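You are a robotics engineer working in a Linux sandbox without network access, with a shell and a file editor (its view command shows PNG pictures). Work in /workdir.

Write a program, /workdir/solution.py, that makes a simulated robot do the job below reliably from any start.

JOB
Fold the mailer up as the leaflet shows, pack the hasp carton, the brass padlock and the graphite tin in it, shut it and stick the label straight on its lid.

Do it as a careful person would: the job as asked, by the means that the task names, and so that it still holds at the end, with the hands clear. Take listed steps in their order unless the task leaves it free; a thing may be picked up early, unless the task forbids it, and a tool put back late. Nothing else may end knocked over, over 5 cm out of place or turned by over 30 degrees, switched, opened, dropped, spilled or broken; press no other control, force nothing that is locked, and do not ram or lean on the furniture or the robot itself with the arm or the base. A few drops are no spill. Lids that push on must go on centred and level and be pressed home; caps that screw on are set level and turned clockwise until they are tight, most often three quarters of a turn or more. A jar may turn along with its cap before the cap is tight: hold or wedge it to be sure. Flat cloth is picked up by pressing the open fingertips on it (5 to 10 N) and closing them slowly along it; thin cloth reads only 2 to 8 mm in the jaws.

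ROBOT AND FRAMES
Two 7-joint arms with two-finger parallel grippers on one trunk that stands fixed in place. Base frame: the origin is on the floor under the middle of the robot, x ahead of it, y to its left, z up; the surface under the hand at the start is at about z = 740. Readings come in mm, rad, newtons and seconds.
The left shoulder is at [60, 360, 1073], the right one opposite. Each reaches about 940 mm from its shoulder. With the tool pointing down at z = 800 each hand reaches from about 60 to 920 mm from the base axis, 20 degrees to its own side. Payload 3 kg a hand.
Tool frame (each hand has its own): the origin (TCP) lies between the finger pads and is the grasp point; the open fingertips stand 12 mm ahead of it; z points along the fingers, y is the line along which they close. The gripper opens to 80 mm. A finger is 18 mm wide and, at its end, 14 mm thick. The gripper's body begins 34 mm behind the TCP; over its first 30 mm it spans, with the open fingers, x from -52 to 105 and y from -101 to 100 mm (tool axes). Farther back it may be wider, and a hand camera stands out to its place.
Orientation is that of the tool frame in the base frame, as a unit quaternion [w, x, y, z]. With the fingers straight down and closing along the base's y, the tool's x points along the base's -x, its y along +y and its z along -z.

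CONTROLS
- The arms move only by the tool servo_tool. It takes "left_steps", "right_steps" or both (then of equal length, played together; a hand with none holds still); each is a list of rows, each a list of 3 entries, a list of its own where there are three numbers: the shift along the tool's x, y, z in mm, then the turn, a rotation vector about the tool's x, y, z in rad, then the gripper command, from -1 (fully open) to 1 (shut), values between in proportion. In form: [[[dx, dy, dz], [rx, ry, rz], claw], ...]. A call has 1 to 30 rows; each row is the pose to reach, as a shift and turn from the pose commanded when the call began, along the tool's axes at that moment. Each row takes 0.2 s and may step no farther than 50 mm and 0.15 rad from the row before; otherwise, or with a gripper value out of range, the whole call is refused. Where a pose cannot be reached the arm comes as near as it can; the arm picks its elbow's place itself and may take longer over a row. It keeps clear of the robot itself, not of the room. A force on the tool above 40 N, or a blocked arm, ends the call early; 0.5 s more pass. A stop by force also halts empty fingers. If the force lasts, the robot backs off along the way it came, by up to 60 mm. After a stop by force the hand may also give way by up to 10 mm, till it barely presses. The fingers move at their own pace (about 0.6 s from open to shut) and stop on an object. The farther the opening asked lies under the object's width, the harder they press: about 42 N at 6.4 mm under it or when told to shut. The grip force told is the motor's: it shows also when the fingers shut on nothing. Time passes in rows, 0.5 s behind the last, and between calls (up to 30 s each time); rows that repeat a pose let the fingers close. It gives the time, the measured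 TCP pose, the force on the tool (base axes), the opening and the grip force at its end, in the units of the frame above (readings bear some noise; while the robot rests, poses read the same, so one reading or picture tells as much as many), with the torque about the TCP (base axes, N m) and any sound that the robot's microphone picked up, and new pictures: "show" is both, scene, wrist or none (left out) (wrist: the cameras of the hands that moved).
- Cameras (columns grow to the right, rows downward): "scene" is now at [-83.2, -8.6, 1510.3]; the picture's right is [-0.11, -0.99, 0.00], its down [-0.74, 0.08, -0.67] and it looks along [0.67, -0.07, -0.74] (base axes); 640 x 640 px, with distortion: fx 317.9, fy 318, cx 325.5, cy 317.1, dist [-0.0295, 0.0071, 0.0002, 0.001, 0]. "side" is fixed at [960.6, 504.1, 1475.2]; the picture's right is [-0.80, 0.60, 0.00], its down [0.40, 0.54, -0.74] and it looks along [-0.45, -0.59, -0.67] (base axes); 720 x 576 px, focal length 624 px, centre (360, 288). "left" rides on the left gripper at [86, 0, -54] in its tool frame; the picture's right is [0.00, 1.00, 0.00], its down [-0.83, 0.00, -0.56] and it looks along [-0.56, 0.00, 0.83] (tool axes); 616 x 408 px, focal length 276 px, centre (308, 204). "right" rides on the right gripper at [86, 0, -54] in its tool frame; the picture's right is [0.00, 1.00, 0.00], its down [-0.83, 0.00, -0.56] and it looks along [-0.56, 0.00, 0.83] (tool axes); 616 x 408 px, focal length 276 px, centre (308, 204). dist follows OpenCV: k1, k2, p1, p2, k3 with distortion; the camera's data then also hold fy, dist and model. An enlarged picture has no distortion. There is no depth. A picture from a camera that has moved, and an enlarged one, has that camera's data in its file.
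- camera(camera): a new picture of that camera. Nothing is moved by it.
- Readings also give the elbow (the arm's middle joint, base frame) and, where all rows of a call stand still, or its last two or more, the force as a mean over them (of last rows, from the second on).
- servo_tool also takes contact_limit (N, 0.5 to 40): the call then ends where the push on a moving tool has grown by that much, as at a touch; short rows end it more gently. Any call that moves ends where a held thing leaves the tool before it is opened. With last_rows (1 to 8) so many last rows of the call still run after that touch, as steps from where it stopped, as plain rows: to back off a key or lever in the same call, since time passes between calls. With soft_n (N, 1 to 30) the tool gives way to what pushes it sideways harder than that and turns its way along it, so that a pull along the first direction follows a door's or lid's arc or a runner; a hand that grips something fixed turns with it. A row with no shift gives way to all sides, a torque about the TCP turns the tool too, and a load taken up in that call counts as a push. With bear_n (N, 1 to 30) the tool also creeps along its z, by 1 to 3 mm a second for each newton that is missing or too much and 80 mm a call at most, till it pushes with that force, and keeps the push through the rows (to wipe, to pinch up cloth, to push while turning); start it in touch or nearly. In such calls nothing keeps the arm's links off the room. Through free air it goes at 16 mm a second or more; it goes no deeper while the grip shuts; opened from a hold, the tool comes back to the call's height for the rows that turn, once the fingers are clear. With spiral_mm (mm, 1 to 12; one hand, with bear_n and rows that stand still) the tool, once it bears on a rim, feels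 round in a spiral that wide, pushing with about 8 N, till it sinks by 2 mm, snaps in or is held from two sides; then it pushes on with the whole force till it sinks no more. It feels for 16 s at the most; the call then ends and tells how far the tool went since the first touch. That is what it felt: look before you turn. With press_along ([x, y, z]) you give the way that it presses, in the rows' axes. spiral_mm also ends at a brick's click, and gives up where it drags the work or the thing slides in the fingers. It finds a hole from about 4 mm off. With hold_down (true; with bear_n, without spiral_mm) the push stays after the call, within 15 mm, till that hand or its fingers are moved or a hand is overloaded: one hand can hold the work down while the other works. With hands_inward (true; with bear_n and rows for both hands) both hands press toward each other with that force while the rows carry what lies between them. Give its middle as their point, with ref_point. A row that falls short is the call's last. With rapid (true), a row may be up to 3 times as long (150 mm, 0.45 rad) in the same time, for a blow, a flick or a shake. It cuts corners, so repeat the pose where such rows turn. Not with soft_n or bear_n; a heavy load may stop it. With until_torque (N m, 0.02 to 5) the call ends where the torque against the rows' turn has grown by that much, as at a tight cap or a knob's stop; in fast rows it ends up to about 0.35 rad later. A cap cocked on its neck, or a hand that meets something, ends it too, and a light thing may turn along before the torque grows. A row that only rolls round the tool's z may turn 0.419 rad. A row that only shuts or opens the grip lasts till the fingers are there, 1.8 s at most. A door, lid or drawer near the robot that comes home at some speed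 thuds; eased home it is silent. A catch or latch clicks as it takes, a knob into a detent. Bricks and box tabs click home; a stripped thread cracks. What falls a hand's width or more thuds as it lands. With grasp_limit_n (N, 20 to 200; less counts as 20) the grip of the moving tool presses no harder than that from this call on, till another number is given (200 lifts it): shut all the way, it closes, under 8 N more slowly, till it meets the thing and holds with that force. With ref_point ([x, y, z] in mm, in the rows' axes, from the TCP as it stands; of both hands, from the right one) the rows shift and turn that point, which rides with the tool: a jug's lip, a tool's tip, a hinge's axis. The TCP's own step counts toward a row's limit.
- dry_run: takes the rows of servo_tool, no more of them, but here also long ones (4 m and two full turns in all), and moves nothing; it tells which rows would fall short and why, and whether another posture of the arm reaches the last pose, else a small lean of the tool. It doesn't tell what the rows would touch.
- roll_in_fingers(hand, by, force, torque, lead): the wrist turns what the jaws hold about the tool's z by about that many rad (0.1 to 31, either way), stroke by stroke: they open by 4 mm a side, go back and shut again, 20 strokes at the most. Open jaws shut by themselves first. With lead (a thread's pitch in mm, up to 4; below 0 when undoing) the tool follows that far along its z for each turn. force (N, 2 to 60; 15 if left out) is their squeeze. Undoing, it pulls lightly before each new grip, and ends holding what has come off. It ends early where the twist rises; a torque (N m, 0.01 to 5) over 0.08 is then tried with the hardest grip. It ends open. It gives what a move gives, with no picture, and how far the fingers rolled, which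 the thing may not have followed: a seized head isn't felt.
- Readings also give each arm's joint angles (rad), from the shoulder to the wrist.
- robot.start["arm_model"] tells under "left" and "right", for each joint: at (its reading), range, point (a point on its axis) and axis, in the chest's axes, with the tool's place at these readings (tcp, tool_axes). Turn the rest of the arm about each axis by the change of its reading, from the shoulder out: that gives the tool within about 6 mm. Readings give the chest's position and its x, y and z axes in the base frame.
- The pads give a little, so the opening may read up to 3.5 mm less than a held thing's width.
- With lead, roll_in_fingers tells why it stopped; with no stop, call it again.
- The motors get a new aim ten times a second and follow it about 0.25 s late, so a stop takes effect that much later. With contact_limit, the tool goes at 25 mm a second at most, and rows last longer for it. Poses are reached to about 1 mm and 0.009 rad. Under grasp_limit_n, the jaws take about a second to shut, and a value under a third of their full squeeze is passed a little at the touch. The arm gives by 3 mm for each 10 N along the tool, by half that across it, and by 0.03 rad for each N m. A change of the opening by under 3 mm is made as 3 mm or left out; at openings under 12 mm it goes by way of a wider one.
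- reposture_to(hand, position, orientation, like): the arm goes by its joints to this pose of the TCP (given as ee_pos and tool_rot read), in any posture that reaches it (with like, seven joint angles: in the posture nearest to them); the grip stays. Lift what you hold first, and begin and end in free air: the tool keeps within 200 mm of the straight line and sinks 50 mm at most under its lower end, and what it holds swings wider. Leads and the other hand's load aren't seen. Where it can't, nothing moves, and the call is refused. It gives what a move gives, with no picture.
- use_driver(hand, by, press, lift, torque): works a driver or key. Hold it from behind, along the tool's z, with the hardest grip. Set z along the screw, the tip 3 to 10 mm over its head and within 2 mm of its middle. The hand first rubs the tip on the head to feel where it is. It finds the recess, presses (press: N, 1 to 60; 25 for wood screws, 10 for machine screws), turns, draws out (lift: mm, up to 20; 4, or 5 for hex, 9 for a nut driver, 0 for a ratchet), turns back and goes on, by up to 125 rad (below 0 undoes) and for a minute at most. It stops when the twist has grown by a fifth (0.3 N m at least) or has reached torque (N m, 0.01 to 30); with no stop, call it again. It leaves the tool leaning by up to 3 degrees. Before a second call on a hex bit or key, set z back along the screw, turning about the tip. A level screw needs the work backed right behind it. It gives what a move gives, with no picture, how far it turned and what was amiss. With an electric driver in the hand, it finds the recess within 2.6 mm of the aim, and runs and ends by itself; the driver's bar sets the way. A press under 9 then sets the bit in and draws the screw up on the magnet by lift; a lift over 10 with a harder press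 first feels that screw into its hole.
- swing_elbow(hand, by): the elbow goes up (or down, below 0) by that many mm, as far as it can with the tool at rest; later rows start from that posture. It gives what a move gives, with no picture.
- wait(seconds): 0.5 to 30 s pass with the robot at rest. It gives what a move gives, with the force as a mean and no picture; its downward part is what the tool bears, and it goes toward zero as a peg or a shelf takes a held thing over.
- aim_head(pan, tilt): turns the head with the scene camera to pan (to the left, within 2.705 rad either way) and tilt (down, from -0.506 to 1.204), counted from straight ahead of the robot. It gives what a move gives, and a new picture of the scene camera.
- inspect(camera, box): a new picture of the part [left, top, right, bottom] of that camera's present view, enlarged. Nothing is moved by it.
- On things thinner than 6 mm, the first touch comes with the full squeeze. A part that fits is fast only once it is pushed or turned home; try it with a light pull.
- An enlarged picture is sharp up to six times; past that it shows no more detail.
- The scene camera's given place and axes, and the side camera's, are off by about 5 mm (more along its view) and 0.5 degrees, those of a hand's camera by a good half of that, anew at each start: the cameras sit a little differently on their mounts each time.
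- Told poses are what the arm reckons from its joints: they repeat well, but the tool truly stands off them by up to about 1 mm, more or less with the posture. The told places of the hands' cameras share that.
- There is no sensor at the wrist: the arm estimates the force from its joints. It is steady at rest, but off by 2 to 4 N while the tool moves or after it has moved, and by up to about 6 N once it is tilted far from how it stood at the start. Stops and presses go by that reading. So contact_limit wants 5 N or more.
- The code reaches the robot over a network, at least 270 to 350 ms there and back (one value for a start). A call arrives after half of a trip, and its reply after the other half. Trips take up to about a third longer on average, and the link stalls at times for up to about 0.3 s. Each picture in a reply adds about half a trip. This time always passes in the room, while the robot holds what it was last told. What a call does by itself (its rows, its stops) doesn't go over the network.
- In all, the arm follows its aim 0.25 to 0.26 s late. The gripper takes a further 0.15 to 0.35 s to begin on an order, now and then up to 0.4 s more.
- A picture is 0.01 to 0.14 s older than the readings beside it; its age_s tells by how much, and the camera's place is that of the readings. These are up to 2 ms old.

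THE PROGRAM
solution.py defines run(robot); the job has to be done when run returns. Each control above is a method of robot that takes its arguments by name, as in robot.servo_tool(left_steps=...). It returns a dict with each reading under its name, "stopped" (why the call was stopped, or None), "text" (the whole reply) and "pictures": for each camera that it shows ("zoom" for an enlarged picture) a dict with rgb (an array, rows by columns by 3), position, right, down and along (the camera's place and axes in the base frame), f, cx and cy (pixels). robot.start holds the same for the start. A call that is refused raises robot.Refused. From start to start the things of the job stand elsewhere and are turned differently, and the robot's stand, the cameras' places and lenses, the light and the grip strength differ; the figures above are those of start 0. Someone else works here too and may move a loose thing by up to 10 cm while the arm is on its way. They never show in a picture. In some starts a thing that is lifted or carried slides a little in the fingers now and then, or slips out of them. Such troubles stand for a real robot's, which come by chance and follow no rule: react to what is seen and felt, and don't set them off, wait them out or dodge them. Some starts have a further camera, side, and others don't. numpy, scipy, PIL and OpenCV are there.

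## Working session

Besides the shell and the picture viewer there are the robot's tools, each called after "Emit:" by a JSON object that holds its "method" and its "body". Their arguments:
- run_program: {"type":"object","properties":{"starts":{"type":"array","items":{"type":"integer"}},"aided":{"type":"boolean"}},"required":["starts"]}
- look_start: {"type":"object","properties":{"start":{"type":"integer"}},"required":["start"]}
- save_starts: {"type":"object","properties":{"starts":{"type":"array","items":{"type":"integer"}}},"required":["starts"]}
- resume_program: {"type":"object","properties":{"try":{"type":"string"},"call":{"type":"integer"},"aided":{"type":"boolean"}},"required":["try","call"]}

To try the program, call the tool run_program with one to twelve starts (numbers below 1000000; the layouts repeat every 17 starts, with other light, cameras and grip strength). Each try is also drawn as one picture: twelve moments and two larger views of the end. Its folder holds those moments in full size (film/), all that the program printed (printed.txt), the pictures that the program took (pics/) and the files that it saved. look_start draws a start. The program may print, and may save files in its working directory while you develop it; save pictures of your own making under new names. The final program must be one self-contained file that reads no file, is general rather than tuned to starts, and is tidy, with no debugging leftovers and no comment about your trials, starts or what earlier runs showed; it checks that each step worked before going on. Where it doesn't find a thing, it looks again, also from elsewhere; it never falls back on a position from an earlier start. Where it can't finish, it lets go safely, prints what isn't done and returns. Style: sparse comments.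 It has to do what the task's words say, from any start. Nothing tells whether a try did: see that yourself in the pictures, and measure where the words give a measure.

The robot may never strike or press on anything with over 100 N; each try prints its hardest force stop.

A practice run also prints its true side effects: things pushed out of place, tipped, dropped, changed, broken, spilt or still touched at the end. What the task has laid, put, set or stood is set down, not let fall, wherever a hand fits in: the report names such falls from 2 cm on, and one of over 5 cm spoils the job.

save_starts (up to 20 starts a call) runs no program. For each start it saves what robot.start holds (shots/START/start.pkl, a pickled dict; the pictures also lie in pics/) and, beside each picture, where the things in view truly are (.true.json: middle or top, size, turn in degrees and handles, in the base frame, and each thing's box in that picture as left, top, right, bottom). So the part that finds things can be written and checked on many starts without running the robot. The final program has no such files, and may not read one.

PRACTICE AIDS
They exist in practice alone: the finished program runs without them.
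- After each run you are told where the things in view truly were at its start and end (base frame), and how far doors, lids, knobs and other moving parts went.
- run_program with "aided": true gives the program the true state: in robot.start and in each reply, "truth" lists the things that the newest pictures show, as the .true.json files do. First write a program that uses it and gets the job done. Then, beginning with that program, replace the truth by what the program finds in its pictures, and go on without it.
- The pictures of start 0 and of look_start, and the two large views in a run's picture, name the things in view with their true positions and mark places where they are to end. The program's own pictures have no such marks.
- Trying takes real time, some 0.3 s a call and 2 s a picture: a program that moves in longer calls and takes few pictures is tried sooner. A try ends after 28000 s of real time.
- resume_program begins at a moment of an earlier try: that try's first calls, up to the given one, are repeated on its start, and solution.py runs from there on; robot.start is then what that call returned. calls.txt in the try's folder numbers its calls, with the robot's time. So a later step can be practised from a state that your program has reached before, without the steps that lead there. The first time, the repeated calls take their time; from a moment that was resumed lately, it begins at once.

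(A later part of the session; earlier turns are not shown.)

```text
truly, at the start (base frame, mm): mailer middle [459.0, -24.0, 741.0], turned -71.0 degrees; hasp carton middle [544.0, 293.0, 757.0], turned -84.0 degrees; mailer inside top [462.0, -23.0, 743.0], turned -71.0 degrees; brass padlock middle [474.0, 290.0, 757.0], turned -3.0 degrees; graphite tin middle [616.0, 297.0, 757.0], turned -87.0 degrees; label middle [560.0, -370.0, 816.0], turned -105.0 degrees; order board middle [544.0, 293.0, 744.0], turned -87.0 degrees; mailer right back ear middle [576.0, -105.0, 741.0], turned to 0.0 degrees (shut 90.0, open 0.0); mailer right inner wall middle [520.0, -200.0, 741.0], turned to 0.0 degrees (shut 90.0, open 0.0); mailer right wall top middle [509.0, -170.0, 741.0], turned to 0.0 degrees (shut 90.0, open 0.0); mailer right outer wall middle [499.0, -140.0, 741.0], turned to -0.0 degrees (shut 90.0, open 0.0); mailer right lid wing middle [653.0, -66.0, 741.0], turned to 0.0 degrees (shut 90.0, open 0.0); mailer left inner wall middle [398.0, 153.0, 741.0], turned to 0.0 degrees (shut 90.0, open 0.0); mailer left back ear middle [501.0, 112.0, 741.0], turned to 0.0 degrees (shut 90.0, open 0.0); label feeder middle [616.0, -386.0, 777.0], turned -105.0 degrees; mailer left wall top middle [408.0, 123.0, 741.0], turned to 0.0 degrees (shut 90.0, open 0.0)
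truly, at the end (base frame, mm): mailer middle [487.0, -78.0, 741.0], turned -90.0 degrees; hasp carton middle [489.0, -126.0, 751.0], turned 0.0 degrees; mailer inside top [491.0, -78.0, 743.0], turned -90.0 degrees; brass padlock middle [477.0, -30.0, 751.0], turned 90.0 degrees; graphite tin middle [491.0, -81.0, 751.0], turned -87.0 degrees; label middle [487.0, -99.0, 799.0], turned -89.0 degrees; label feeder middle [616.0, -386.0, 777.0], turned -106.0 degrees; order board middle [544.0, 293.0, 744.0], turned -87.0 degrees; mailer right wall top middle [486.0, -168.0, 800.0], turned to 89.4 degrees (shut 90.0, open 0.0); mailer left wall top middle [487.0, 13.0, 800.0], turned to 88.6 degrees (shut 90.0, open 0.0); mailer right outer wall middle [486.0, -171.0, 771.0], turned to 89.5 degrees (shut 90.0, open 0.0); mailer left outer wall middle [487.0, 16.0, 771.0], turned to 89.5 degrees (shut 90.0, open 0.0); mailer right lid wing middle [487.0, -160.0, 776.0], turned to 88.9 degrees (shut 90.0, open 0.0); mailer right inner wall middle [486.0, -164.0, 771.0], turned to 89.9 degrees (shut 90.0, open 0.0); mailer left lid wing middle [487.0, 5.0, 776.0], turned to 88.9 degrees (shut 90.0, open 0.0); mailer right front ear middle [455.0, -168.0, 769.0], turned to 89.5 degrees (shut 90.0, open 0.0)
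truly, parts that move: mailer right back ear turns from 90 (shut) to 0 (open) degrees: 0 at the start, -1 to 145.9 on the way, 89.5 at the end; mailer right inner wall turns from 90 (shut) to 0 (open) degrees: 0 at the start, 0 to 108.1 on the way, 89.9 at the end; mailer right wall top turns from 90 (shut) to 0 (open) degrees: 0 at the start, 0 to 99.2 on the way, 89.4 at the end; mailer right outer wall turns from 90 (shut) to 0 (open) degrees: -0 at the start, -0 to 90.4 on the way, 89.5 at the end; mailer right lid wing turns from 90 (shut) to 0 (open) degrees: 0 at the start, 0 to 153.5 on the way, 88.9 at the end; mailer left inner wall turns from 90 (shut) to 0 (open) degrees: 0 at the start, 0 to 111.9 on the way, 90.7 at the end; mailer left back ear turns from 90 (shut) to 0 (open) degrees: 0 at the start, -5.6 to 146.8 on the way, 89.5 at the end; mailer left wall top turns from 90 (shut) to 0 (open) degrees: 0 at the start, 0 to 99.4 on the way, 88.6 at the end

start 307: the program ran to its end; ended at 973 s after 499 calls; force stops 0; side effects: none; picture: runs/085_start307/film.png
truly, at the start (base frame, mm): mailer middle [511.0, 39.0, 741.0], turned -67.0 degrees; hasp carton middle [586.0, 331.0, 757.0], turned -91.0 degrees; mailer inside top [515.0, 41.0, 743.0], turned -67.0 degrees; brass padlock middle [516.0, 336.0, 757.0], turned -10.0 degrees; graphite tin middle [658.0, 326.0, 757.0], turned -94.0 degrees; label middle [607.0, -278.0, 816.0], turned -83.0 degrees; mailer right inner wall middle [585.0, -132.0, 741.0], turned to 0.0 degrees (shut 90.0, open 0.0); mailer right wall top middle [573.0, -103.0, 741.0], turned to 0.0 degrees (shut 90.0, open 0.0); mailer right outer wall middle [560.0, -73.0, 741.0], turned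 to -0.0 degrees (shut 90.0, open 0.0); mailer right front ear middle [480.0, -99.0, 741.0], turned to -0.0 degrees (shut 90.0, open 0.0); label feeder middle [665.0, -270.0, 777.0], turned -83.0 degrees; mailer left inner wall middle [438.0, 211.0, 741.0], turned to 0.0 degrees (shut 90.0, open 0.0); mailer right back ear middle [634.0, -33.0, 741.0], turned to 0.0 degrees (shut 90.0, open 0.0); order board middle [586.0, 331.0, 744.0], turned -94.0 degrees; mailer left wall top middle [450.0, 182.0, 741.0], turned to 0.0 degrees (shut 90.0, open 0.0); mailer left back ear middle [543.0, 178.0, 741.0], turned to 0.0 degrees (shut 90.0, open 0.0)
truly, at the end (base frame, mm): mailer middle [488.0, -40.0, 741.0], turned -91.0 degrees; hasp carton middle [488.0, -90.0, 751.0], turned 1.0 degrees; mailer inside top [492.0, -40.0, 743.0], turned -91.0 degrees; brass padlock middle [480.0, 8.0, 751.0], turned 90.0 degrees; graphite tin middle [491.0, -41.0, 751.0], turned -110.0 degrees; label middle [488.0, -61.0, 799.0], turned -90.0 degrees; order board middle [586.0, 331.0, 744.0], turned -94.0 degrees; label feeder middle [665.0, -270.0, 777.0], turned -83.0 degrees; mailer right wall top middle [487.0, -130.0, 800.0], turned to 87.9 degrees (shut 90.0, open 0.0); mailer left wall top middle [489.0, 50.0, 800.0], turned to 89.9 degrees (shut 90.0, open 0.0); mailer right outer wall middle [487.0, -133.0, 771.0], turned to 89.5 degrees (shut 90.0, open 0.0); mailer left outer wall middle [489.0, 54.0, 771.0], turned to 89.5 degrees (shut 90.0, open 0.0); mailer right lid wing middle [488.0, -122.0, 776.0], turned to 88.9 degrees (shut 90.0, open 0.0); mailer right inner wall middle [487.0, -126.0, 771.0], turned to 91.4 degrees (shut 90.0, open 0.0); mailer right back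 ear middle [518.0, -130.0, 769.0], turned to 89.5 degrees (shut 90.0, open 0.0); mailer right front ear middle [455.0, -130.0, 769.0], turned to 89.5 degrees (shut 90.0, open 0.0)
truly, parts that move: mailer right inner wall turns from 90 (shut) to 0 (open) degrees: 0 at the start, 0 to 116.1 on the way, 91.4 at the end; mailer right wall top turns from 90 (shut) to 0 (open) degrees: 0 at the start, 0 to 98.8 on the way, 87.9 at the end; mailer right outer wall turns from 90 (shut) to 0 (open) degrees: -0 at the start, -0 to 90.4 on the way, 89.5 at the end; mailer right front ear turns from 90 (shut) to 0 (open) degrees: -0 at the start, -3.8 to 144.6 on the way, 89.5 at the end; mailer left inner wall turns from 90 (shut) to 0 (open) degrees: 0 at the start, 0 to 104.7 on the way, 89.4 at the end; mailer right back ear turns from 90 (shut) to 0 (open) degrees: 0 at the start, -1.1 to 147.1 on the way, 89.5 at the end; mailer left wall top turns from 90 (shut) to 0 (open) degrees: 0 at the start, 0 to 99.2 on the way, 89.9 at the end; mailer left back ear turns from 90 (shut) to 0 (open) degrees: 0 at the start, -6.4 to 147 on the way, 89.5 at the end

start 308: the program ran to its end; ended at 920 s after 473 calls; force stops 0; side effects: none; picture: runs/085_start308/film.png
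truly, at the start (base frame, mm): mailer middle [496.0, -60.0, 741.0], turned -76.0 degrees; hasp carton middle [592.0, 235.0, 757.0], turned 83.0 degrees; mailer inside top [500.0, -59.0, 743.0], turned -76.0 degrees; brass padlock middle [661.0, 222.0, 757.0], turned 164.0 degrees; graphite tin middle [521.0, 247.0, 757.0], turned 80.0 degrees; label middle [518.0, -470.0, 816.0], turned -71.0 degrees; order board middle [592.0, 235.0, 744.0], turned 80.0 degrees; mailer left inner wall middle [451.0, 121.0, 741.0], turned to 0.0 degrees (shut 90.0, open 0.0); mailer right back ear middle [606.0, -151.0, 741.0], turned to 0.0 degrees (shut 90.0, open 0.0); mailer right inner wall middle [542.0, -241.0, 741.0], turned to 0.0 degrees (shut 90.0, open 0.0); mailer left wall top middle [459.0, 90.0, 741.0], turned to 0.0 degrees (shut 90.0, open 0.0); mailer right wall top middle [534.0, -211.0, 741.0], turned to 0.0 degrees (shut 90.0, open 0.0); mailer right outer wall middle [526.0, -179.0, 741.0], turned to -0.0 degrees (shut 90.0, open 0.0); mailer left back ear middle [550.0, 71.0, 741.0], turned to 0.0 degrees (shut 90.0, open 0.0); mailer right lid wing middle [687.0, -119.0, 741.0], turned to 0.0 degrees (shut 90.0, open 0.0); mailer left lid wing middle [636.0, 81.0, 741.0], turned to 0.0 degrees (shut 90.0, open 0.0)
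truly, at the end (base frame, mm): mailer middle [479.0, -80.0, 741.0], turned -89.0 degrees; hasp carton middle [479.0, -128.0, 751.0], turned -179.0 degrees; mailer inside top [483.0, -80.0, 743.0], turned -89.0 degrees; brass padlock middle [482.0, -33.0, 751.0], turned -89.0 degrees; graphite tin middle [483.0, -83.0, 751.0], turned 81.0 degrees; label middle [480.0, -100.0, 799.0], turned -88.0 degrees; label feeder middle [572.0, -451.0, 777.0], turned -71.0 degrees; order board middle [592.0, 235.0, 744.0], turned 80.0 degrees; mailer right wall top middle [480.0, -170.0, 800.0], turned to 89.0 degrees (shut 90.0, open 0.0); mailer left wall top middle [478.0, 10.0, 800.0], turned to 89.0 degrees (shut 90.0, open 0.0); mailer right outer wall middle [480.0, -174.0, 771.0], turned to 89.5 degrees (shut 90.0, open 0.0); mailer left outer wall middle [478.0, 13.0, 771.0], turned to 89.5 degrees (shut 90.0, open 0.0); mailer right lid wing middle [481.0, -163.0, 776.0], turned to 88.9 degrees (shut 90.0, open 0.0); mailer right front ear middle [448.0, -171.0, 769.0], turned to 89.5 degrees (shut 90.0, open 0.0); mailer right inner wall middle [480.0, -167.0, 771.0], turned to 90.2 degrees (shut 90.0, open 0.0); mailer left lid wing middle [478.0, 2.0, 776.0], turned to 88.9 degrees (shut 90.0, open 0.0)
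truly, parts that move: mailer left inner wall turns from 90 (shut) to 0 (open) degrees: 0 at the start, 0 to 107 on the way, 90.3 at the end; mailer right back ear turns from 90 (shut) to 0 (open) degrees: 0 at the start, -1.1 to 147.5 on the way, 89.5 at the end; mailer right inner wall turns from 90 (shut) to 0 (open) degrees: 0 at the start, 0 to 108 on the way, 90.2 at the end; mailer left wall top turns from 90 (shut) to 0 (open) degrees: 0 at the start, 0 to 99.5 on the way, 89 at the end; mailer right wall top turns from 90 (shut) to 0 (open) degrees: 0 at the start, 0 to 99.1 on the way, 89 at the end; mailer right outer wall turns from 90 (shut) to 0 (open) degrees: -0 at the start, -0 to 90.4 on the way, 89.5 at the end; mailer left back ear turns from 90 (shut) to 0 (open) degrees: 0 at the start, -6.5 to 146.7 on the way, 89.5 at the end; mailer right lid wing turns from 90 (shut) to 0 (open) degrees: 0 at the start, 0 to 152.7 on the way, 88.9 at the end

start 309: the program ran to its end; ended at 887 s after 475 calls; force stops 0; side effects: none; picture: runs/085_start309/film.png
truly, at the start (base frame, mm): mailer middle [504.0, -64.0, 741.0], turned -89.0 degrees; hasp carton middle [578.0, 211.0, 757.0], turned -99.0 degrees; mailer inside top [508.0, -64.0, 743.0], turned -89.0 degrees; brass padlock middle [510.0, 227.0, 757.0], turned -18.0 degrees; graphite tin middle [648.0, 196.0, 757.0], turned -102.0 degrees; label middle [571.0, -422.0, 816.0], turned -58.0 degrees; mailer right lid wing middle [677.0, -163.0, 741.0], turned to 0.0 degrees (shut 90.0, open 0.0); mailer right back ear middle [591.0, -177.0, 741.0], turned to 0.0 degrees (shut 90.0, open 0.0); order board middle [578.0, 211.0, 744.0], turned -102.0 degrees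; label feeder middle [620.0, -391.0, 777.0], turned -58.0 degrees; mailer lid middle [674.0, -60.0, 741.0], turned to -0.0 degrees (shut 90.0, open 0.0); mailer right wall top middle [508.0, -219.0, 741.0], turned to 0.0 degrees (shut 90.0, open 0.0); mailer right outer wall middle [507.0, -187.0, 741.0], turned to -0.0 degrees (shut 90.0, open 0.0); mailer right inner wall middle [509.0, -251.0, 741.0], turned to 0.0 degrees (shut 90.0, open 0.0); mailer back wall middle [590.0, -62.0, 741.0], turned to -0.0 degrees (shut 90.0, open 0.0); mailer tuck flap middle [754.0, -58.0, 741.0], turned to -0.0 degrees (shut 90.0, open 0.0)
truly, at the end (base frame, mm): mailer middle [479.0, -95.0, 741.0], turned -90.0 degrees; hasp carton middle [481.0, -142.0, 751.0], turned 0.0 degrees; mailer inside top [483.0, -95.0, 743.0], turned -90.0 degrees; brass padlock middle [469.0, -49.0, 751.0], turned 91.0 degrees; graphite tin middle [483.0, -98.0, 751.0], turned -102.0 degrees; label middle [478.0, -114.0, 799.0], turned -87.0 degrees; label feeder middle [620.0, -391.0, 777.0], turned -58.0 degrees; order board middle [578.0, 211.0, 744.0], turned -102.0 degrees; mailer right wall top middle [479.0, -185.0, 800.0], turned to 89.3 degrees (shut 90.0, open 0.0); mailer left wall top middle [479.0, -5.0, 800.0], turned to 88.9 degrees (shut 90.0, open 0.0); mailer right outer wall middle [479.0, -189.0, 771.0], turned to 89.5 degrees (shut 90.0, open 0.0); mailer left outer wall middle [479.0, -2.0, 771.0], turned to 89.5 degrees (shut 90.0, open 0.0); mailer right lid wing middle [480.0, -178.0, 776.0], turned to 88.9 degrees (shut 90.0, open 0.0); mailer right inner wall middle [479.0, -182.0, 771.0], turned to 89.9 degrees (shut 90.0, open 0.0); mailer right front ear middle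 [447.0, -185.0, 769.0], turned to 89.5 degrees (shut 90.0, open 0.0); mailer left lid wing middle [480.0, -13.0, 776.0], turned to 88.9 degrees (shut 90.0, open 0.0)
truly, parts that move: mailer right lid wing turns from 90 (shut) to 0 (open) degrees: 0 at the start, 0 to 153 on the way, 88.9 at the end; mailer right back ear turns from 90 (shut) to 0 (open) degrees: 0 at the start, -1 to 145.7 on the way, 89.5 at the end; mailer lid turns from 90 (shut) to 0 (open) degrees: -0 at the start, -56.5 to 91.5 on the way, 91.5 at the end; mailer right wall top turns from 90 (shut) to 0 (open) degrees: 0 at the start, 0 to 98.7 on the way, 89.3 at the end; mailer right outer wall turns from 90 (shut) to 0 (open) degrees: -0 at the start, -0 to 90.4 on the way, 89.5 at the end; mailer right inner wall turns from 90 (shut) to 0 (open) degrees: 0 at the start, 0 to 109.3 on the way, 89.9 at the end; mailer back wall turns from 90 (shut) to 0 (open) degrees: -0 at the start, -0.2 to 138.5 on the way, 90.9 at the end; mailer tuck flap turns from 90 (shut) to 0 (open) degrees: -0 at the start, -0.7 to 114.1 on the way, 88 at the end

start 310: the program ran to its end; ended at 976 s after 495 calls; force stops 0; side effects: none; picture: runs/085_start310/film.png
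truly, at the start (base frame, mm): mailer middle [526.0, -49.0, 741.0], turned -117.0 degrees; hasp carton middle [583.0, 289.0, 757.0], turned -86.0 degrees; mailer inside top [529.0, -51.0, 743.0], turned -117.0 degrees; brass padlock middle [513.0, 289.0, 757.0], turned -5.0 degrees; graphite tin middle [655.0, 290.0, 757.0], turned -89.0 degrees; label middle [567.0, -361.0, 816.0], turned -115.0 degrees; order board middle [583.0, 289.0, 744.0], turned -89.0 degrees; mailer right wall top middle [455.0, -187.0, 741.0], turned to 0.0 degrees (shut 90.0, open 0.0); mailer right outer wall middle [470.0, -158.0, 741.0], turned to -0.0 degrees (shut 90.0, open 0.0); mailer right inner wall middle [441.0, -215.0, 741.0], turned to 0.0 degrees (shut 90.0, open 0.0); mailer right back ear middle [549.0, -189.0, 741.0], turned to 0.0 degrees (shut 90.0, open 0.0); mailer left front ear middle [503.0, 92.0, 741.0], turned to -0.0 degrees (shut 90.0, open 0.0); mailer left inner wall middle [611.0, 117.0, 741.0], turned to 0.0 degrees (shut 90.0, open 0.0); mailer right front ear middle [399.0, -113.0, 741.0], turned to -0.0 degrees (shut 90.0, open 0.0); mailer left wall top middle [596.0, 89.0, 741.0], turned to 0.0 degrees (shut 90.0, open 0.0); mailer left outer wall middle [582.0, 60.0, 741.0], turned to -0.0 degrees (shut 90.0, open 0.0)
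truly, at the end (base frame, mm): mailer middle [489.0, -67.0, 741.0], turned -89.0 degrees; hasp carton middle [488.0, -116.0, 751.0], turned 1.0 degrees; mailer inside top [493.0, -67.0, 743.0], turned -89.0 degrees; brass padlock middle [479.0, -21.0, 751.0], turned 91.0 degrees; graphite tin middle [494.0, -71.0, 751.0], turned -88.0 degrees; label middle [490.0, -87.0, 799.0], turned -88.0 degrees; label feeder middle [619.0, -385.0, 777.0], turned -115.0 degrees; order board middle [583.0, 289.0, 744.0], turned -89.0 degrees; mailer right wall top middle [490.0, -157.0, 800.0], turned to 89.4 degrees (shut 90.0, open 0.0); mailer left wall top middle [487.0, 23.0, 800.0], turned to 88.1 degrees (shut 90.0, open 0.0); mailer right outer wall middle [490.0, -161.0, 771.0], turned to 89.5 degrees (shut 90.0, open 0.0); mailer left outer wall middle [487.0, 26.0, 771.0], turned to 89.5 degrees (shut 90.0, open 0.0); mailer right lid wing middle [491.0, -150.0, 776.0], turned to 88.9 degrees (shut 90.0, open 0.0); mailer right front ear middle [458.0, -158.0, 769.0], turned to 89.5 degrees (shut 90.0, open 0.0); mailer right inner wall middle [490.0, -154.0, 771.0], turned to 89.9 degrees (shut 90.0, open 0.0); mailer left lid wing middle [488.0, 15.0, 776.0], turned to 88.9 degrees (shut 90.0, open 0.0)
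truly, parts that move: mailer right wall top turns from 90 (shut) to 0 (open) degrees: 0 at the start, 0 to 98.2 on the way, 89.4 at the end; mailer right outer wall turns from 90 (shut) to 0 (open) degrees: -0 at the start, -0 to 90.4 on the way, 89.5 at the end; mailer right inner wall turns from 90 (shut) to 0 (open) degrees: 0 at the start, 0 to 111.5 on the way, 89.9 at the end; mailer right back ear turns from 90 (shut) to 0 (open) degrees: 0 at the start, -1 to 144.8 on the way, 89.5 at the end; mailer left front ear turns from 90 (shut) to 0 (open) degrees: -0 at the start, -1.7 to 147.1 on the way, 89.5 at the end; mailer left inner wall turns from 90 (shut) to 0 (open) degrees: 0 at the start, 0 to 111.1 on the way, 91.2 at the end; mailer right front ear turns from 90 (shut) to 0 (open) degrees: -0 at the start, -4.9 to 149.6 on the way, 89.5 at the end; mailer left wall top turns from 90 (shut) to 0 (open) degrees: 0 at the start, 0 to 99.4 on the way, 88.1 at the end

start 311: the program ran to its end; ended at 918 s after 496 calls; force stops 0; side effects: none; picture: runs/085_start311/film.png
truly, at the start (base frame, mm): mailer middle [451.0, -32.0, 741.0], turned -87.0 degrees; hasp carton middle [542.0, 285.0, 757.0], turned -86.0 degrees; mailer inside top [455.0, -32.0, 743.0], turned -87.0 degrees; brass padlock middle [472.0, 286.0, 757.0], turned -5.0 degrees; graphite tin middle [614.0, 286.0, 757.0], turned -89.0 degrees; label middle [507.0, -338.0, 816.0], turned -109.0 degrees; mailer right back ear middle [542.0, -142.0, 741.0], turned to 0.0 degrees (shut 90.0, open 0.0); mailer right outer wall middle [459.0, -155.0, 741.0], turned to -0.0 degrees (shut 90.0, open 0.0); mailer right wall top middle [461.0, -187.0, 741.0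], turned to 0.0 degrees (shut 90.0, open 0.0); mailer right inner wall middle [463.0, -219.0, 741.0], turned to 0.0 degrees (shut 90.0, open 0.0); mailer back wall middle [537.0, -27.0, 741.0], turned to -0.0 degrees (shut 90.0, open 0.0); mailer right lid wing middle [628.0, -125.0, 741.0], turned to 0.0 degrees (shut 90.0, open 0.0); mailer right front ear middle [374.0, -152.0, 741.0], turned to -0.0 degrees (shut 90.0, open 0.0); order board middle [542.0, 285.0, 744.0], turned -89.0 degrees; mailer lid middle [621.0, -22.0, 741.0], turned to -0.0 degrees (shut 90.0, open 0.0); mailer front wall middle [366.0, -37.0, 741.0], turned to 0.0 degrees (shut 90.0, open 0.0)
truly, at the end (base frame, mm): mailer middle [458.0, -40.0, 741.0], turned -90.0 degrees; hasp carton middle [460.0, -88.0, 751.0], turned 1.0 degrees; mailer inside top [462.0, -40.0, 743.0], turned -90.0 degrees; brass padlock middle [449.0, 6.0, 751.0], turned 91.0 degrees; graphite tin middle [463.0, -44.0, 751.0], turned -89.0 degrees; label middle [459.0, -62.0, 799.0], turned -88.0 degrees; label feeder middle [562.0, -356.0, 777.0], turned -109.0 degrees; order board middle [542.0, 285.0, 744.0], turned -89.0 degrees; mailer right wall top middle [458.0, -130.0, 800.0], turned to 88.9 degrees (shut 90.0, open 0.0); mailer left wall top middle [458.0, 50.0, 800.0], turned to 88.8 degrees (shut 90.0, open 0.0); mailer right outer wall middle [458.0, -134.0, 771.0], turned to 89.5 degrees (shut 90.0, open 0.0); mailer left outer wall middle [458.0, 53.0, 771.0], turned to 89.5 degrees (shut 90.0, open 0.0); mailer right lid wing middle [459.0, -122.0, 776.0], turned to 89.1 degrees (shut 90.0, open 0.0); mailer left lid wing middle [459.0, 42.0, 776.0], turned to 88.9 degrees (shut 90.0, open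 0.0); mailer right inner wall middle [458.0, -127.0, 771.0], turned to 90.4 degrees (shut 90.0, open 0.0); mailer right front ear middle [426.0, -130.0, 769.0], turned to 89.5 degrees (shut 90.0, open 0.0)
truly, parts that move: mailer right back ear turns from 90 (shut) to 0 (open) degrees: 0 at the start, -1 to 143.4 on the way, 89.5 at the end; mailer right outer wall turns from 90 (shut) to 0 (open) degrees: -0 at the start, -0 to 90.4 on the way, 89.5 at the end; mailer right wall top turns from 90 (shut) to 0 (open) degrees: 0 at the start, 0 to 98.9 on the way, 88.9 at the end; mailer right inner wall turns from 90 (shut) to 0 (open) degrees: 0 at the start, 0 to 104.5 on the way, 90.4 at the end; mailer back wall turns from 90 (shut) to 0 (open) degrees: -0 at the start, -0.1 to 138.5 on the way, 90.9 at the end; mailer right lid wing turns from 90 (shut) to 0 (open) degrees: 0 at the start, 0 to 155.8 on the way, 89.1 at the end; mailer right front ear turns from 90 (shut) to 0 (open) degrees: -0 at the start, -3.9 to 149.6 on the way, 89.5 at the end; mailer lid turns from 90 (shut) to 0 (open) degrees: -0 at the start, -56 to 91.5 on the way, 91.5 at the end
```

```bash
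cd /workdir; ./sm 085 200 1 | cut -c1-200
```

```text
## runs/085_start300: == DONE t924 real 1930
== end [500.0, -114.0, 741.0] 0 0 LOW=90 LWT=88 RFE=90 RBE=90 RLW=89 ROW=90 RWT=89 RIW=90 label [  2. -21.  59.] 1 hasp  [ -1. -49.  11.] 88 brass [-8. 47. 11.] 0 graph [ 3. -4. 11.] -7
## runs/085_start301: == DONE t890 real 1888
== end [466.0, -120.0, 741.0] 0 0 LOW=90 LWT=89 RFE=90 RBE=90 RLW=89 ROW=90 RWT=89 RIW=90 label [  1. -20.  59.] 1 hasp  [ -3. -48.  11.] -90 brass [ 4. 48. 11.] -1 graph [ 2. -4. 11.] 3
  fit[121] fit:838<look_in_hand:865<fold_ears:1150 len 736 share 0.85 moved 12 0.3s err [ 3.   4.2 -1.4] -1.6 tilt 20/20 ROW=12/2 RWT=1/9 RIW=2/8 BAD
## runs/085_start302: == DONE t902 real 1903
== end [512.0, -4.0, 741.0] 0 0 LOW=90 LWT=90 RFE=90 RBE=90 RLW=89 ROW=90 RWT=90 RIW=89 label [  1. -22.  59.] 1 hasp  [  0. -47.  11.] -89 brass [-11.  46.  11.] 0 graph [ 2. -2. 11.] -7
## runs/085_start303: == DONE t903 real 1905
== end [471.0, -174.0, 741.0] 0 0 LOW=90 LWT=89 RFE=90 RBE=90 RLW=89 ROW=90 RWT=90 RIW=89 label [  1. -21.  59.] 1 hasp  [ -1. -48.  11.] -89 brass [-11.  47.  11.] 0 graph [ 2. -3. 11.] -4
## runs/085_start304: == DONE t901 real 1927
== end [500.0, -75.0, 741.0] 0 0 LLW=89 LOW=90 LWT=88 RFE=90 RLW=89 ROW=90 RWT=88 RIW=91 label [  2. -19.  59.] 1 hasp  [ -1. -47.  11.] -90 brass [ 5. 46. 11.] -1 graph [ 4. -3. 11.] -13
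## runs/085_start305: == DONE t952 real 2004
== end [532.0, -85.0, 741.0] 0 0 LFE=90 LOW=90 LWT=88 RFE=90 RLW=89 ROW=90 RWT=89 RIW=90 label [  2. -18.  59.] 0 hasp  [ -1. -50.  11.] -90 brass [-9. 47. 11.] 0 graph [ 5. -3. 11.] 18
## runs/085_start306: == DONE t895 real 1894
== end [487.0, -78.0, 741.0] 0 0 LLW=89 LOW=90 LWT=89 RFE=90 RLW=89 ROW=90 RWT=89 RIW=90 label [  0. -21.  59.] 1 hasp  [  2. -48.  11.] -90 brass [-10.  48.  11.] 0 graph [ 4. -3. 11.] 3
  fit[158] fit:838<look_in_hand:865<fold_ears:1150 len 877 share 0.95 moved 1 0.3s err [ 0.8 -0.9 -0.5] -2.1 tilt 27/26 LBE=89/84 RWT=1/7 BAD
## runs/085_start307: == DONE t971 real 2024
the graphite tin slipped from the fingers
== end [488.0, -40.0, 741.0] -1 0 LOW=90 LWT=90 RFE=90 RBE=90 RLW=89 ROW=90 RWT=88 RIW=91 label [  0.4 -21.   59. ] 1 hasp  [  0.9 -50.   11. ] -88 brass [-8.8 47.9 11. ] 1 graph [ 3.  -0.9 11. ] -19
## runs/085_start308: == DONE t918 real 1929
== end [479.0, -80.0, 741.0] 1 0 LLW=89 LOW=90 LWT=89 RFE=90 RLW=89 ROW=90 RWT=89 RIW=90 label [  0.7 -20.   59. ] 1 hasp  [ -0.8 -48.   11. ] -90 brass [ 3.8 46.9 11. ] 0 graph [ 3.9 -3.1 11. ] -10
## runs/085_start309: == DONE t886 real 1923
== end [479.0, -95.0, 741.0] 0 0 LLW=89 LOW=90 LWT=89 RFE=90 RLW=89 ROW=90 RWT=89 RIW=90 label [ -1. -19.  59.] 3 hasp  [  2. -47.  11.] -90 brass [-10.  46.  11.] 1 graph [ 4. -3. 11.] -12
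## runs/085_start310: == DONE t974 real 2038
the brass padlock slipped from the fingers
== end [489.0, -67.0, 741.0] 1 0 LLW=89 LOW=90 LWT=88 RFE=90 RLW=89 ROW=90 RWT=89 RIW=90 label [  0.7 -20.   59. ] 1 hasp  [ -1.9 -49.   11. ] -90 brass [-9.2 46.2 11. ] 0 graph [ 4.9 -4.1 11. ] 1
## runs/085_start311: == DONE t916 real 1949
the mailer slipped in the fingers
== end [458.0, -40.0, 741.0] 0 0 LLW=89 LOW=90 LWT=89 RFE=90 RLW=89 ROW=90 RWT=89 RIW=90 label [  1. -22.  59.] 2 hasp  [  2. -48.  11.] -89 brass [-9. 46. 11.] 1 graph [ 5. -4. 11.] 1
```

View /workdir/runs/085_start307/film.png

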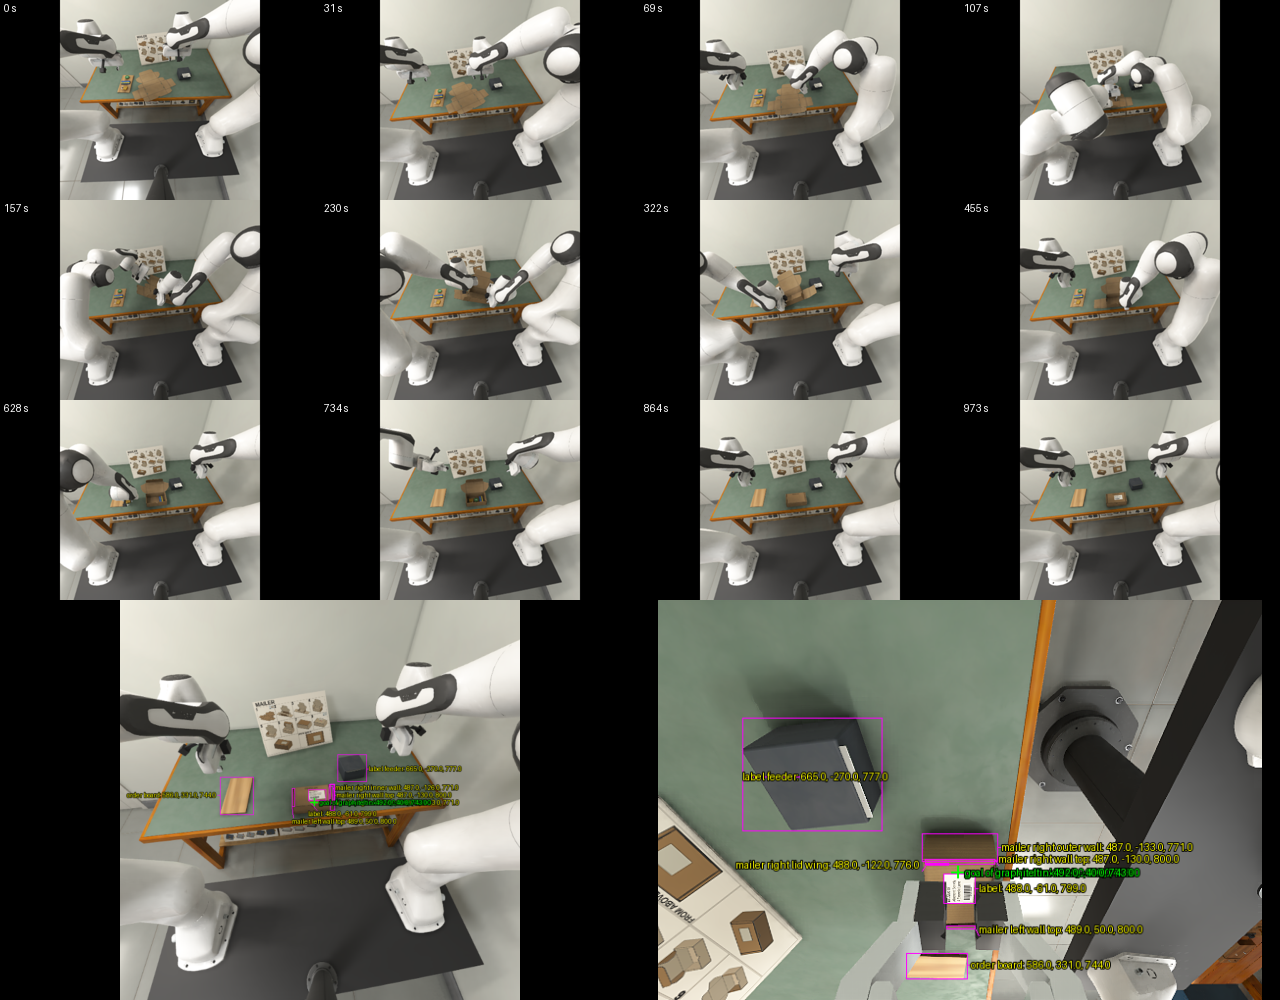

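```bash
cd /workdir; sed -n 150,172p src/a_base.py; sed -n '/^def panels/,$p' src/a_base.py | grep -v '^$'; sed -n 60,214p src/b_eyes.py | grep -v '^$'
```

```text
            pull = -0.3 * ((2 * q - self.low - self.high) / (self.high - self.low)) ** 5
            pull[2] -= 0.05 * q[2]
            step = inverse @ error + (pull - inverse @ J @ pull) * (i < rounds - 10)
            q = np.clip(q + step * min(1, 0.35 / np.abs(step).max()), self.low, self.high)
        return q, np.minimum(q - self.low, self.high - q).min() - 5 * norm(error)

    def posture(self, way):
        """The posture for a way's first pose from which the whole way is best in reach."""
        best = (-np.inf, None)
        for twist in (0, -1.5, 1.5):
            for roll in (-2.8, -1.0, 1.0):
                first, least = self.solve(way[0], np.array([0, 0.3, 0, 2.0, twist, 0.9, roll]), 60)
                q, cost = first, 0.12 * abs(first[4])
                for pose in way[1:]:
                    if min(least, 0.5) - cost < best[0]:
                        break
                    q, margin = self.solve(pose, q)
                    least = min(least, margin)
                best = max(best, (min(least, 0.5) - cost, first), key=lambda b: b[0])
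        return best


class Arms:
def panels(shape):
    """For the fold angles in shape: each panel's corners on both faces, and its axes."""
    found = []
    def add(angle, hinge, out, along, inner, outline):
        out, inner = out * cosd(angle) + inner * sind(angle), inner * cosd(angle) - out * sind(angle)
        middle = hinge + np.array(outline) @ [out, along]
        found.append((np.r_[middle + 1.5 * inner, middle - 1.5 * inner], np.c_[out, along, inner]))
        return hinge, out, inner
    add(0, 1.5 * Z, X, Y, Z, mirrored([(-56.5, 93.3), (56.5, 93.3)]))
    front = add(shape['front'], 1.5 * Z - 56.5 * X, -X, Y, Z, mirrored([(0, 90), (58.3, 90)]))
    back = add(shape['back'], 1.5 * Z + 56.5 * X, X, Y, Z, mirrored([(0, 90), (57.9, 90)]))
    lid = add(shape['lid'], back[0] + 57.9 * back[1], back[1], Y, back[2], mirrored([(0, 82), (109.4, 82)]))
    add(shape['flap'], lid[0] + 109.4 * lid[1], lid[1], Y, lid[2], FLAP)
    for s in SIDES:
        for name, (hinge, out, inner), half, outline in (
                ('front ear', front, 90, EAR), ('back ear', back, 90, EAR), ('wing', lid, 82, WING)):
            add(shape[name, s], hinge + half * s * Y, s * Y, out, inner, outline)
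        hinge, out, inner = 1.5 * Z + 93.3 * s * Y, s * Y, Z
        for name, length, near, far in (('outer', 57.9, 58, 58.2), ('top', 7, 54, 54), ('inner', 56.6, 54, 51)):
            hinge, out, inner = add(shape[name, s], hinge, out, X, inner, mirrored([(0, near), (length, far)]))
            hinge = hinge + length * out
    return found
# ---------------------------------------------------------------- poses of the hands on the mailer
def sided(s, camera, back, out):
    """The tool on side s, leaning back and outwards; the camera's azimuth as on the right side."""
    return tool(-s * camera, np.hypot(back, out), np.degrees(np.arctan2(s * out, back)))
def behind_side(F, s, u, z):
    """Shut fingers at the edge of a flat side wall. The right hand leans away from the label feeder."""
    return F.pose([u, 163 * s, z], tool(90 * s, 35 * (s == RIGHT), 90), 0, (-8.7 * (s == RIGHT), 0, 12))
def on_bottom(F, z):
    return F.pose([25, -10, z], tool(180, 40, 0), 80, (-7, 0, 11))
def under_front(F, u, z, v=32):
    return F.pose([u, v, z], tool(0, 33, 180), 80, (8.7, 46.6, 12))
def against_front(F, angle):
    return under_front(F, -56.5 - 48 * cosd(angle) - 1.5 * sind(angle), 1.5 + 48 * sind(angle) - 1.5 * cosd(angle))
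def on_front(F, s, v, gap, wall=90, up=0, lean=0):
    M = turn((wall - 90) * Y)
    return F.pose([-56.5, v, 1.5 + up] + 47 * M @ Z, M @ tool(90 * s, lean, 90 * s), gap, (0, 0, 0))
def on_wing(F, back, lid, gap, out=0, du=0):
    M = turn(-lid * Y)
    hinge = np.array([56.5 + 57.9 * cosd(back) + du, 0, 1.5 + 57.9 * sind(back)])
    return F.pose(hinge + M @ [64, 112 + out, 0], M @ turn(-30 * Z) @ tool(180, 90, 90), gap, (0, 0, 0))
def ear_point(s, end, wall, angle, radius, height, off):
    up, inner = end * cosd(wall) * X + sind(wall) * Z, cosd(wall) * Z - end * sind(wall) * X
    out = s * Y
    return (np.array([56.5 * end, 90 * s, 1.5]) + height * up + radius * (out * cosd(angle) + inner * sind(angle))
            - off * (inner * cosd(angle) - out * sind(angle)))
def at_back_ear(F, s, angle, off=None, up=0, radius=42):
    k = angle / 150
    off = np.interp(angle, [0, 40, 150], [19, 12, 12.5]) if off is None else off
    return F.pose(ear_point(s, 1, 80 + 4 * k, angle, radius, 34 + up, off),
                  sided(s, 217 - 60 * k, -2 - 14 * k, 46 - 27 * k), 0, (0, -6.6 * s, 6))
def at_front_ear(F, s, angle, off=13, up=0):
    return F.pose(ear_point(s, -1, 90, angle, 40, 35 + up, off), sided(s, 140, 4, 8), 80, (0, -46.6 * s, 6))
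def under_side(F, s, angle, radius, lean, gap=20):
    return F.pose([0, s * (93.3 + radius * cosd(angle)), 1.5 + radius * sind(angle)],
                  sided(s, 180, 0, lean), gap, (0, -s * (gap / 2 + 13.3), 12))
def astride_side(F, s, v, z, gap, lean):
    """The outer finger's inner edge at v and z, the other finger inside the box."""
    return F.pose([0, s * v, z], sided(s, 180, 0, lean), gap, (0, s * gap / 2, 12))
def over_ears(F, z, gap, u=0, out=0, lean=84):
    return F.pose([u, 92 + out, z], tool(-90, lean, 90), gap, (-8.7, 0, 4.5))
def ray(angle):
    return sind(angle) * Z - cosd(angle) * X
def lid_point(lift, along, out=0):
    """A point of the lid, which stands lift degrees above shut."""
    return np.array([56.5, 0, 59.4]) + along * ray(lift) + out * ray(lift + 90)
def flap_point(lift, flap, along, out=0):
    return lid_point(lift, 109.4) + along * ray(lift - flap) + out * ray(lift - flap + 90)
def on_flap(F, s, lift, flap, gap, back=0):
    R = turn((lift - flap - 90) * Y) @ tool(90 * s, 20, 90 * s)
    return F.pose(flap_point(lift, flap, 40) + 42 * s * Y, R, gap, (0, 0, back))
def behind_wing(F, s, lift, angle, off=0):
    k = np.clip((angle - 80) / 20, 0, 1)
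    radius = np.interp(angle, [0, 90, 160], [36, 44, 40]) - 13.3 * k * np.clip((150 - angle) / 50, 0, 1)
    q = (lid_point(lift, 74, (1.5 + off) * cosd(angle) - radius * sind(angle))
         + s * Y * (82 + radius * cosd(angle) + (1.5 + off) * sind(angle)))
    R = turn((lift - 92) * Y) @ tool(-90 * s, 70, 90 * s)
    return F.pose(q, R, 60, (6, np.sign(R[0, 1]) * (30 + 13.3 * k), 12))
def over_corner(F, lift, flap, lean=None, off=0):
    """The front finger on the flap and, unless a lean is given, the back finger on the lid."""
    q = flap_point(lift, flap, 30, 1.5 + off)
    if lean is None:
        lean = lift + np.degrees(np.arcsin((q - lid_point(lift, 0, 1.5)) @ ray(lift + 90) / 40))
    R = turn(lean * Y) @ tool(90)
    k = np.clip((lift - flap - lean) / 15 + 0.5, 0, 1)
    return F.pose(q, R, 40, (0, -np.sign(R[0, 1]) * (20 + 13.3 * k), 12))
def on_lid(F, lift, lean):
    """The back finger on the lid."""
    R = turn(lean * Y) @ tool(90)
    return F.pose(lid_point(lift, 76, 1.5), R, 40, (0, np.sign(R[0, 1]) * 20, 12))
def behind_box(F, du=0, dz=0, dv=0):
    return F.pose([59 + du, dv, 46 + dz], tool(0, 38, 0), 50, (-6, 0, 11.7))
def at_label(L, y, z, gap):
    """The right hand at the near right corner of a label whose frame is L."""
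    return L.pose([-17.5, y, z], tool(180, 55, -90), gap)
def on_label(L, x, z, y=26):
    return L.pose([x, y, z], tool(90, 35, 90), 0, (6, 0, 11.7))
def is_card(c):
    return (np.abs(c[..., 0] - 0.58) < 0.3) & (np.abs(c[..., 1] + 0.07) < 0.09)
def is_grey(c):
    return (np.abs(c[..., 0] - 0.05) < 0.25) & (np.abs(c[..., 1] + 0.14) < 0.07)
def blobs(mask, half, step, bridge):
    """The outlines of a plan's patches in mm, the largest first, without gaps and spurs under bridge."""
    disc = cv2.getStructuringElement(cv2.MORPH_ELLIPSE, (int(bridge / step) | 1,) * 2)
    mask = cv2.morphologyEx(cv2.morphologyEx(cv2.medianBlur(np.uint8(mask), 3), cv2.MORPH_CLOSE, disc),
                            cv2.MORPH_OPEN, disc)
    lines = cv2.findContours(mask, cv2.RETR_EXTERNAL, cv2.CHAIN_APPROX_NONE)[0]
    return sorted((np.float32(line[:, 0, ::-1] * step - half) for line in lines), key=cv2.contourArea, reverse=True)
def rectangle(points, frame):
    """The frame (x across the long sides) and the size of the least rectangle round points of a frame."""
    centre, (a, b), angle = cv2.minAreaRect(points)
    found = frame.moved([*centre, 0], angle + 90 * (a > b))
    return found.moved([0, 0, 0], 180 * (found.axes[:, 0] @ frame.axes[:, 0] < 0)), np.array(sorted((a, b)))
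# ---------------------------------------------------------------- finding the mailer
def corners_of(frame, shape):
    return [frame.point(corners) for corners, _ in panels(shape)]
def silhouette(corners, eye):
    """Points along the mailer's outline: rays, outward normals, distances and their edges' two corners."""
    ends, owners, first = [], [], 0
    for i, panel in enumerate(corners):
        rays = unit(eye.local(panel))
        middle = unit(rays.sum(0))
        a = unit(np.cross(middle, Y + 0.01 * X))
        flat = rays @ np.c_[a, np.cross(middle, a)] / np.maximum(rays @ middle, 0.02)[:, None]
        hull = cv2.convexHull(np.float32(flat), clockwise=True, returnPoints=False)[:, 0] + first
        ends += zip(hull, np.roll(hull, -1))
        owners += [i] * len(hull)
        first += len(panel)
    ends, owners, points = np.array(ends), np.array(owners), eye.local(np.concatenate(corners))
    a, b = points[ends[:, 0]], points[ends[:, 1]]
    normals = unit(np.cross(a, b))
    counts = np.ceil(norm(b - a, axis=1) / 4).astype(int)
    edge = np.repeat(np.arange(len(ends)), counts)
    along = (np.arange(len(edge)) - np.repeat(np.cumsum(counts) - counts, counts) + 0.5) / counts[edge]
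    spots = a[edge] + (b - a)[edge] * along[:, None]
    outside = np.maximum.reduceat((spots + normals[edge]) @ normals.T, np.flatnonzero(np.diff(owners, prepend=-1)), 1)
    free = (outside > 0).all(1)
    return unit(spots[free]), normals[edge[free]], norm(spots[free], axis=1), ends[edge[free]]
Fit = namedtuple('Fit', 'frame shape mounts length share')
ON_TABLE = (15, 15, 0, 0, 0, 5)
IN_HAND = (8, 8, 8, 5, 4, 4)
def fit_mailer(views, frame, shape, play, loose, mount_play=(0,) * 6):
    """Fits the mailer's outline to the views.
    play, loose and mount_play tell how far the pose, the folds and the cameras may be off. Also gives the
    length of outline that matched, and its share of all that lies near.
    """
    cameras = sorted({view.camera for view in views})
    spread = np.r_[play, [loose.get(k, 0) for k in FOLDS], np.tile(mount_play, len(cameras))].astype(float)
    free = np.flatnonzero(spread)
    outlines = [view.outline() for view in views]
    def model(x):
        full = np.zeros(len(spread))
        full[free] = x * spread[free]
        moved = Frame(frame.point(full[:3]), frame.axes @ turn(full[3:6]))
        folded = {k: shape[k] + by for k, by in zip(FOLDS, full[6:])}
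        changes = dict(zip(cameras, full[6 + len(FOLDS):].reshape(-1, 6)))
        mounts = {view.camera: view.mount + changes[view.camera] for view in views}
        return moved, folded, mounts
    def misses(x, matches):
        moved, folded, mounts = model(x)
        points, found = np.concatenate(corners_of(moved, folded)), []
        for view, (rays, ends, depth) in zip(views, matches):
            q = view.eye(mounts[view.camera]).local(points)
            found.append((unit(np.cross(q[ends[:, 0]], q[ends[:, 1]])) * rays).sum(1) * depth)
        return np.concatenate(found)
    x = np.zeros(len(free))
    for scale in (12, 9, 7, 5, 4, 3, 2, 1.5, 1.2, 1, 1):
        moved, folded, mounts = model(x)
        corners, matches, gaps, lengths = corners_of(moved, folded), [], [], []
        for view, (rays, normals, pitch) in zip(views, outlines):
            spots, outward, depth, ends = silhouette(corners, view.eye(mounts[view.camera]))
            k = (6 + 2 * scale) / np.median(depth)
            gap, i = cKDTree(np.c_[spots, k * outward]).query(np.c_[rays, k * normals])
            near = gap * depth[i] < 40
            matches.append((rays[near], ends[i[near]], depth[i[near]]))
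            gaps.append((gap * depth[i])[near])
            lengths.append(pitch * depth[i[near]])
        miss, gaps, lengths = misses(x, matches), np.concatenate(gaps), np.concatenate(lengths)
        weights = lengths / 6 / (scale ** 2 + miss ** 2) / (1 + (gaps / (4 + 2 * scale)) ** 4)
        J = np.array([misses(x + 0.01 * d, matches) - miss for d in np.eye(len(x))]).T / 0.01
        x -= np.linalg.solve(J.T @ (weights[:, None] * J) + np.eye(len(x)), J.T @ (weights * miss) + x)
    length = lengths[(np.abs(miss) < 2) & (gaps < 8)].sum()
    return Fit(*model(x), length, length / (lengths[gaps < 20].sum() + 1))
def search_mailer(view, shape, near, reach, yaws):
    """The pose on the table, within reach of a place, at which the mailer's outline covers the most card."""
    step, size, eye, best = 3, 390, view.eye().origin, (-np.inf, None)
    plan = view.plan(Frame.flat(near, 0), 0, reach + size, step)
    evidence = np.float32(is_card(plan)) - is_table(plan)
    for yaw in yaws:
        cover = np.zeros((2 * size // step + 1,) * 2, np.uint8)
        for panel in corners_of(Frame.flat(near, yaw), shape):
            cast = eye + (panel - eye) * ((eye[2] - TABLE) / (eye[2] - panel[:, 2:]))
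            cv2.fillConvexPoly(cover, cv2.convexHull(np.int32((cast[:, 1::-1] - near[1::-1] + size) / step + 0.5)), 1)
        template = 2 * np.float32(cover) - cv2.dilate(cover, np.ones((11, 11), np.uint8))
        _, score, _, (column, row) = cv2.minMaxLoc(cv2.matchTemplate(evidence, template, cv2.TM_CCORR))
        best = max(best, (score, Frame.flat(near[:2] + step * np.array([row, column]) - reach, yaw)),
                   key=lambda b: b[0])
    return best[1]
# ---------------------------------------------------------------- finding the other things
def find_edge(view, y):
    """The x of the table's front edge, whose wooden rim is 15 mm wide."""
    plan = view.plan(Frame.flat((400, y), 0), 0, 300, 1)
    seam = ((plan[:-12, :, 0] > 0.8) & is_table(plan[12:])).sum(1)
    if seam.max() < 100:
        return None
    return 106 + np.flatnonzero(seam > 0.6 * seam.max()).mean() - 15
def match_label(view, near, z, is_ground, play, least_y=-48):
    """The frame close to near in which the label's rim, from least_y on, stands out best from its ground."""
    x, y = np.abs(np.arange(-32, 32.5, 0.5))[:, None], np.arange(-48, 48.5, 0.5)
    within = [(x < 25 + by) & (np.abs(y) < 38 + by) & (y > least_y) for by in (-4, 0, 4)]
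    template = np.float32(within[2] - 2.0 * within[1] + within[0])
    scores, frames = [], []
    for yaw in np.arange(-play, play + 0.1, 0.5):
        frame = near.moved([0, 0, 0], yaw)
        ground = np.float32(is_ground(view.plan(frame, z, 75, 0.5)))
        _, score, _, (column, row) = cv2.minMaxLoc(cv2.matchTemplate(ground, template, cv2.TM_CCORR))
        scores.append(score / (template > 0).sum())
        frames.append(frame.moved([row / 2 - 43, column / 2 - 27, 0]))
    best = np.flatnonzero(np.array(scores) >= max(0.55, max(scores) - 0.04))
    return frames[best[len(best) // 2]] if len(best) else None
def find_label(view, near, half):
    """The frame of the label on its feeder, with x towards the feeder's body."""
```

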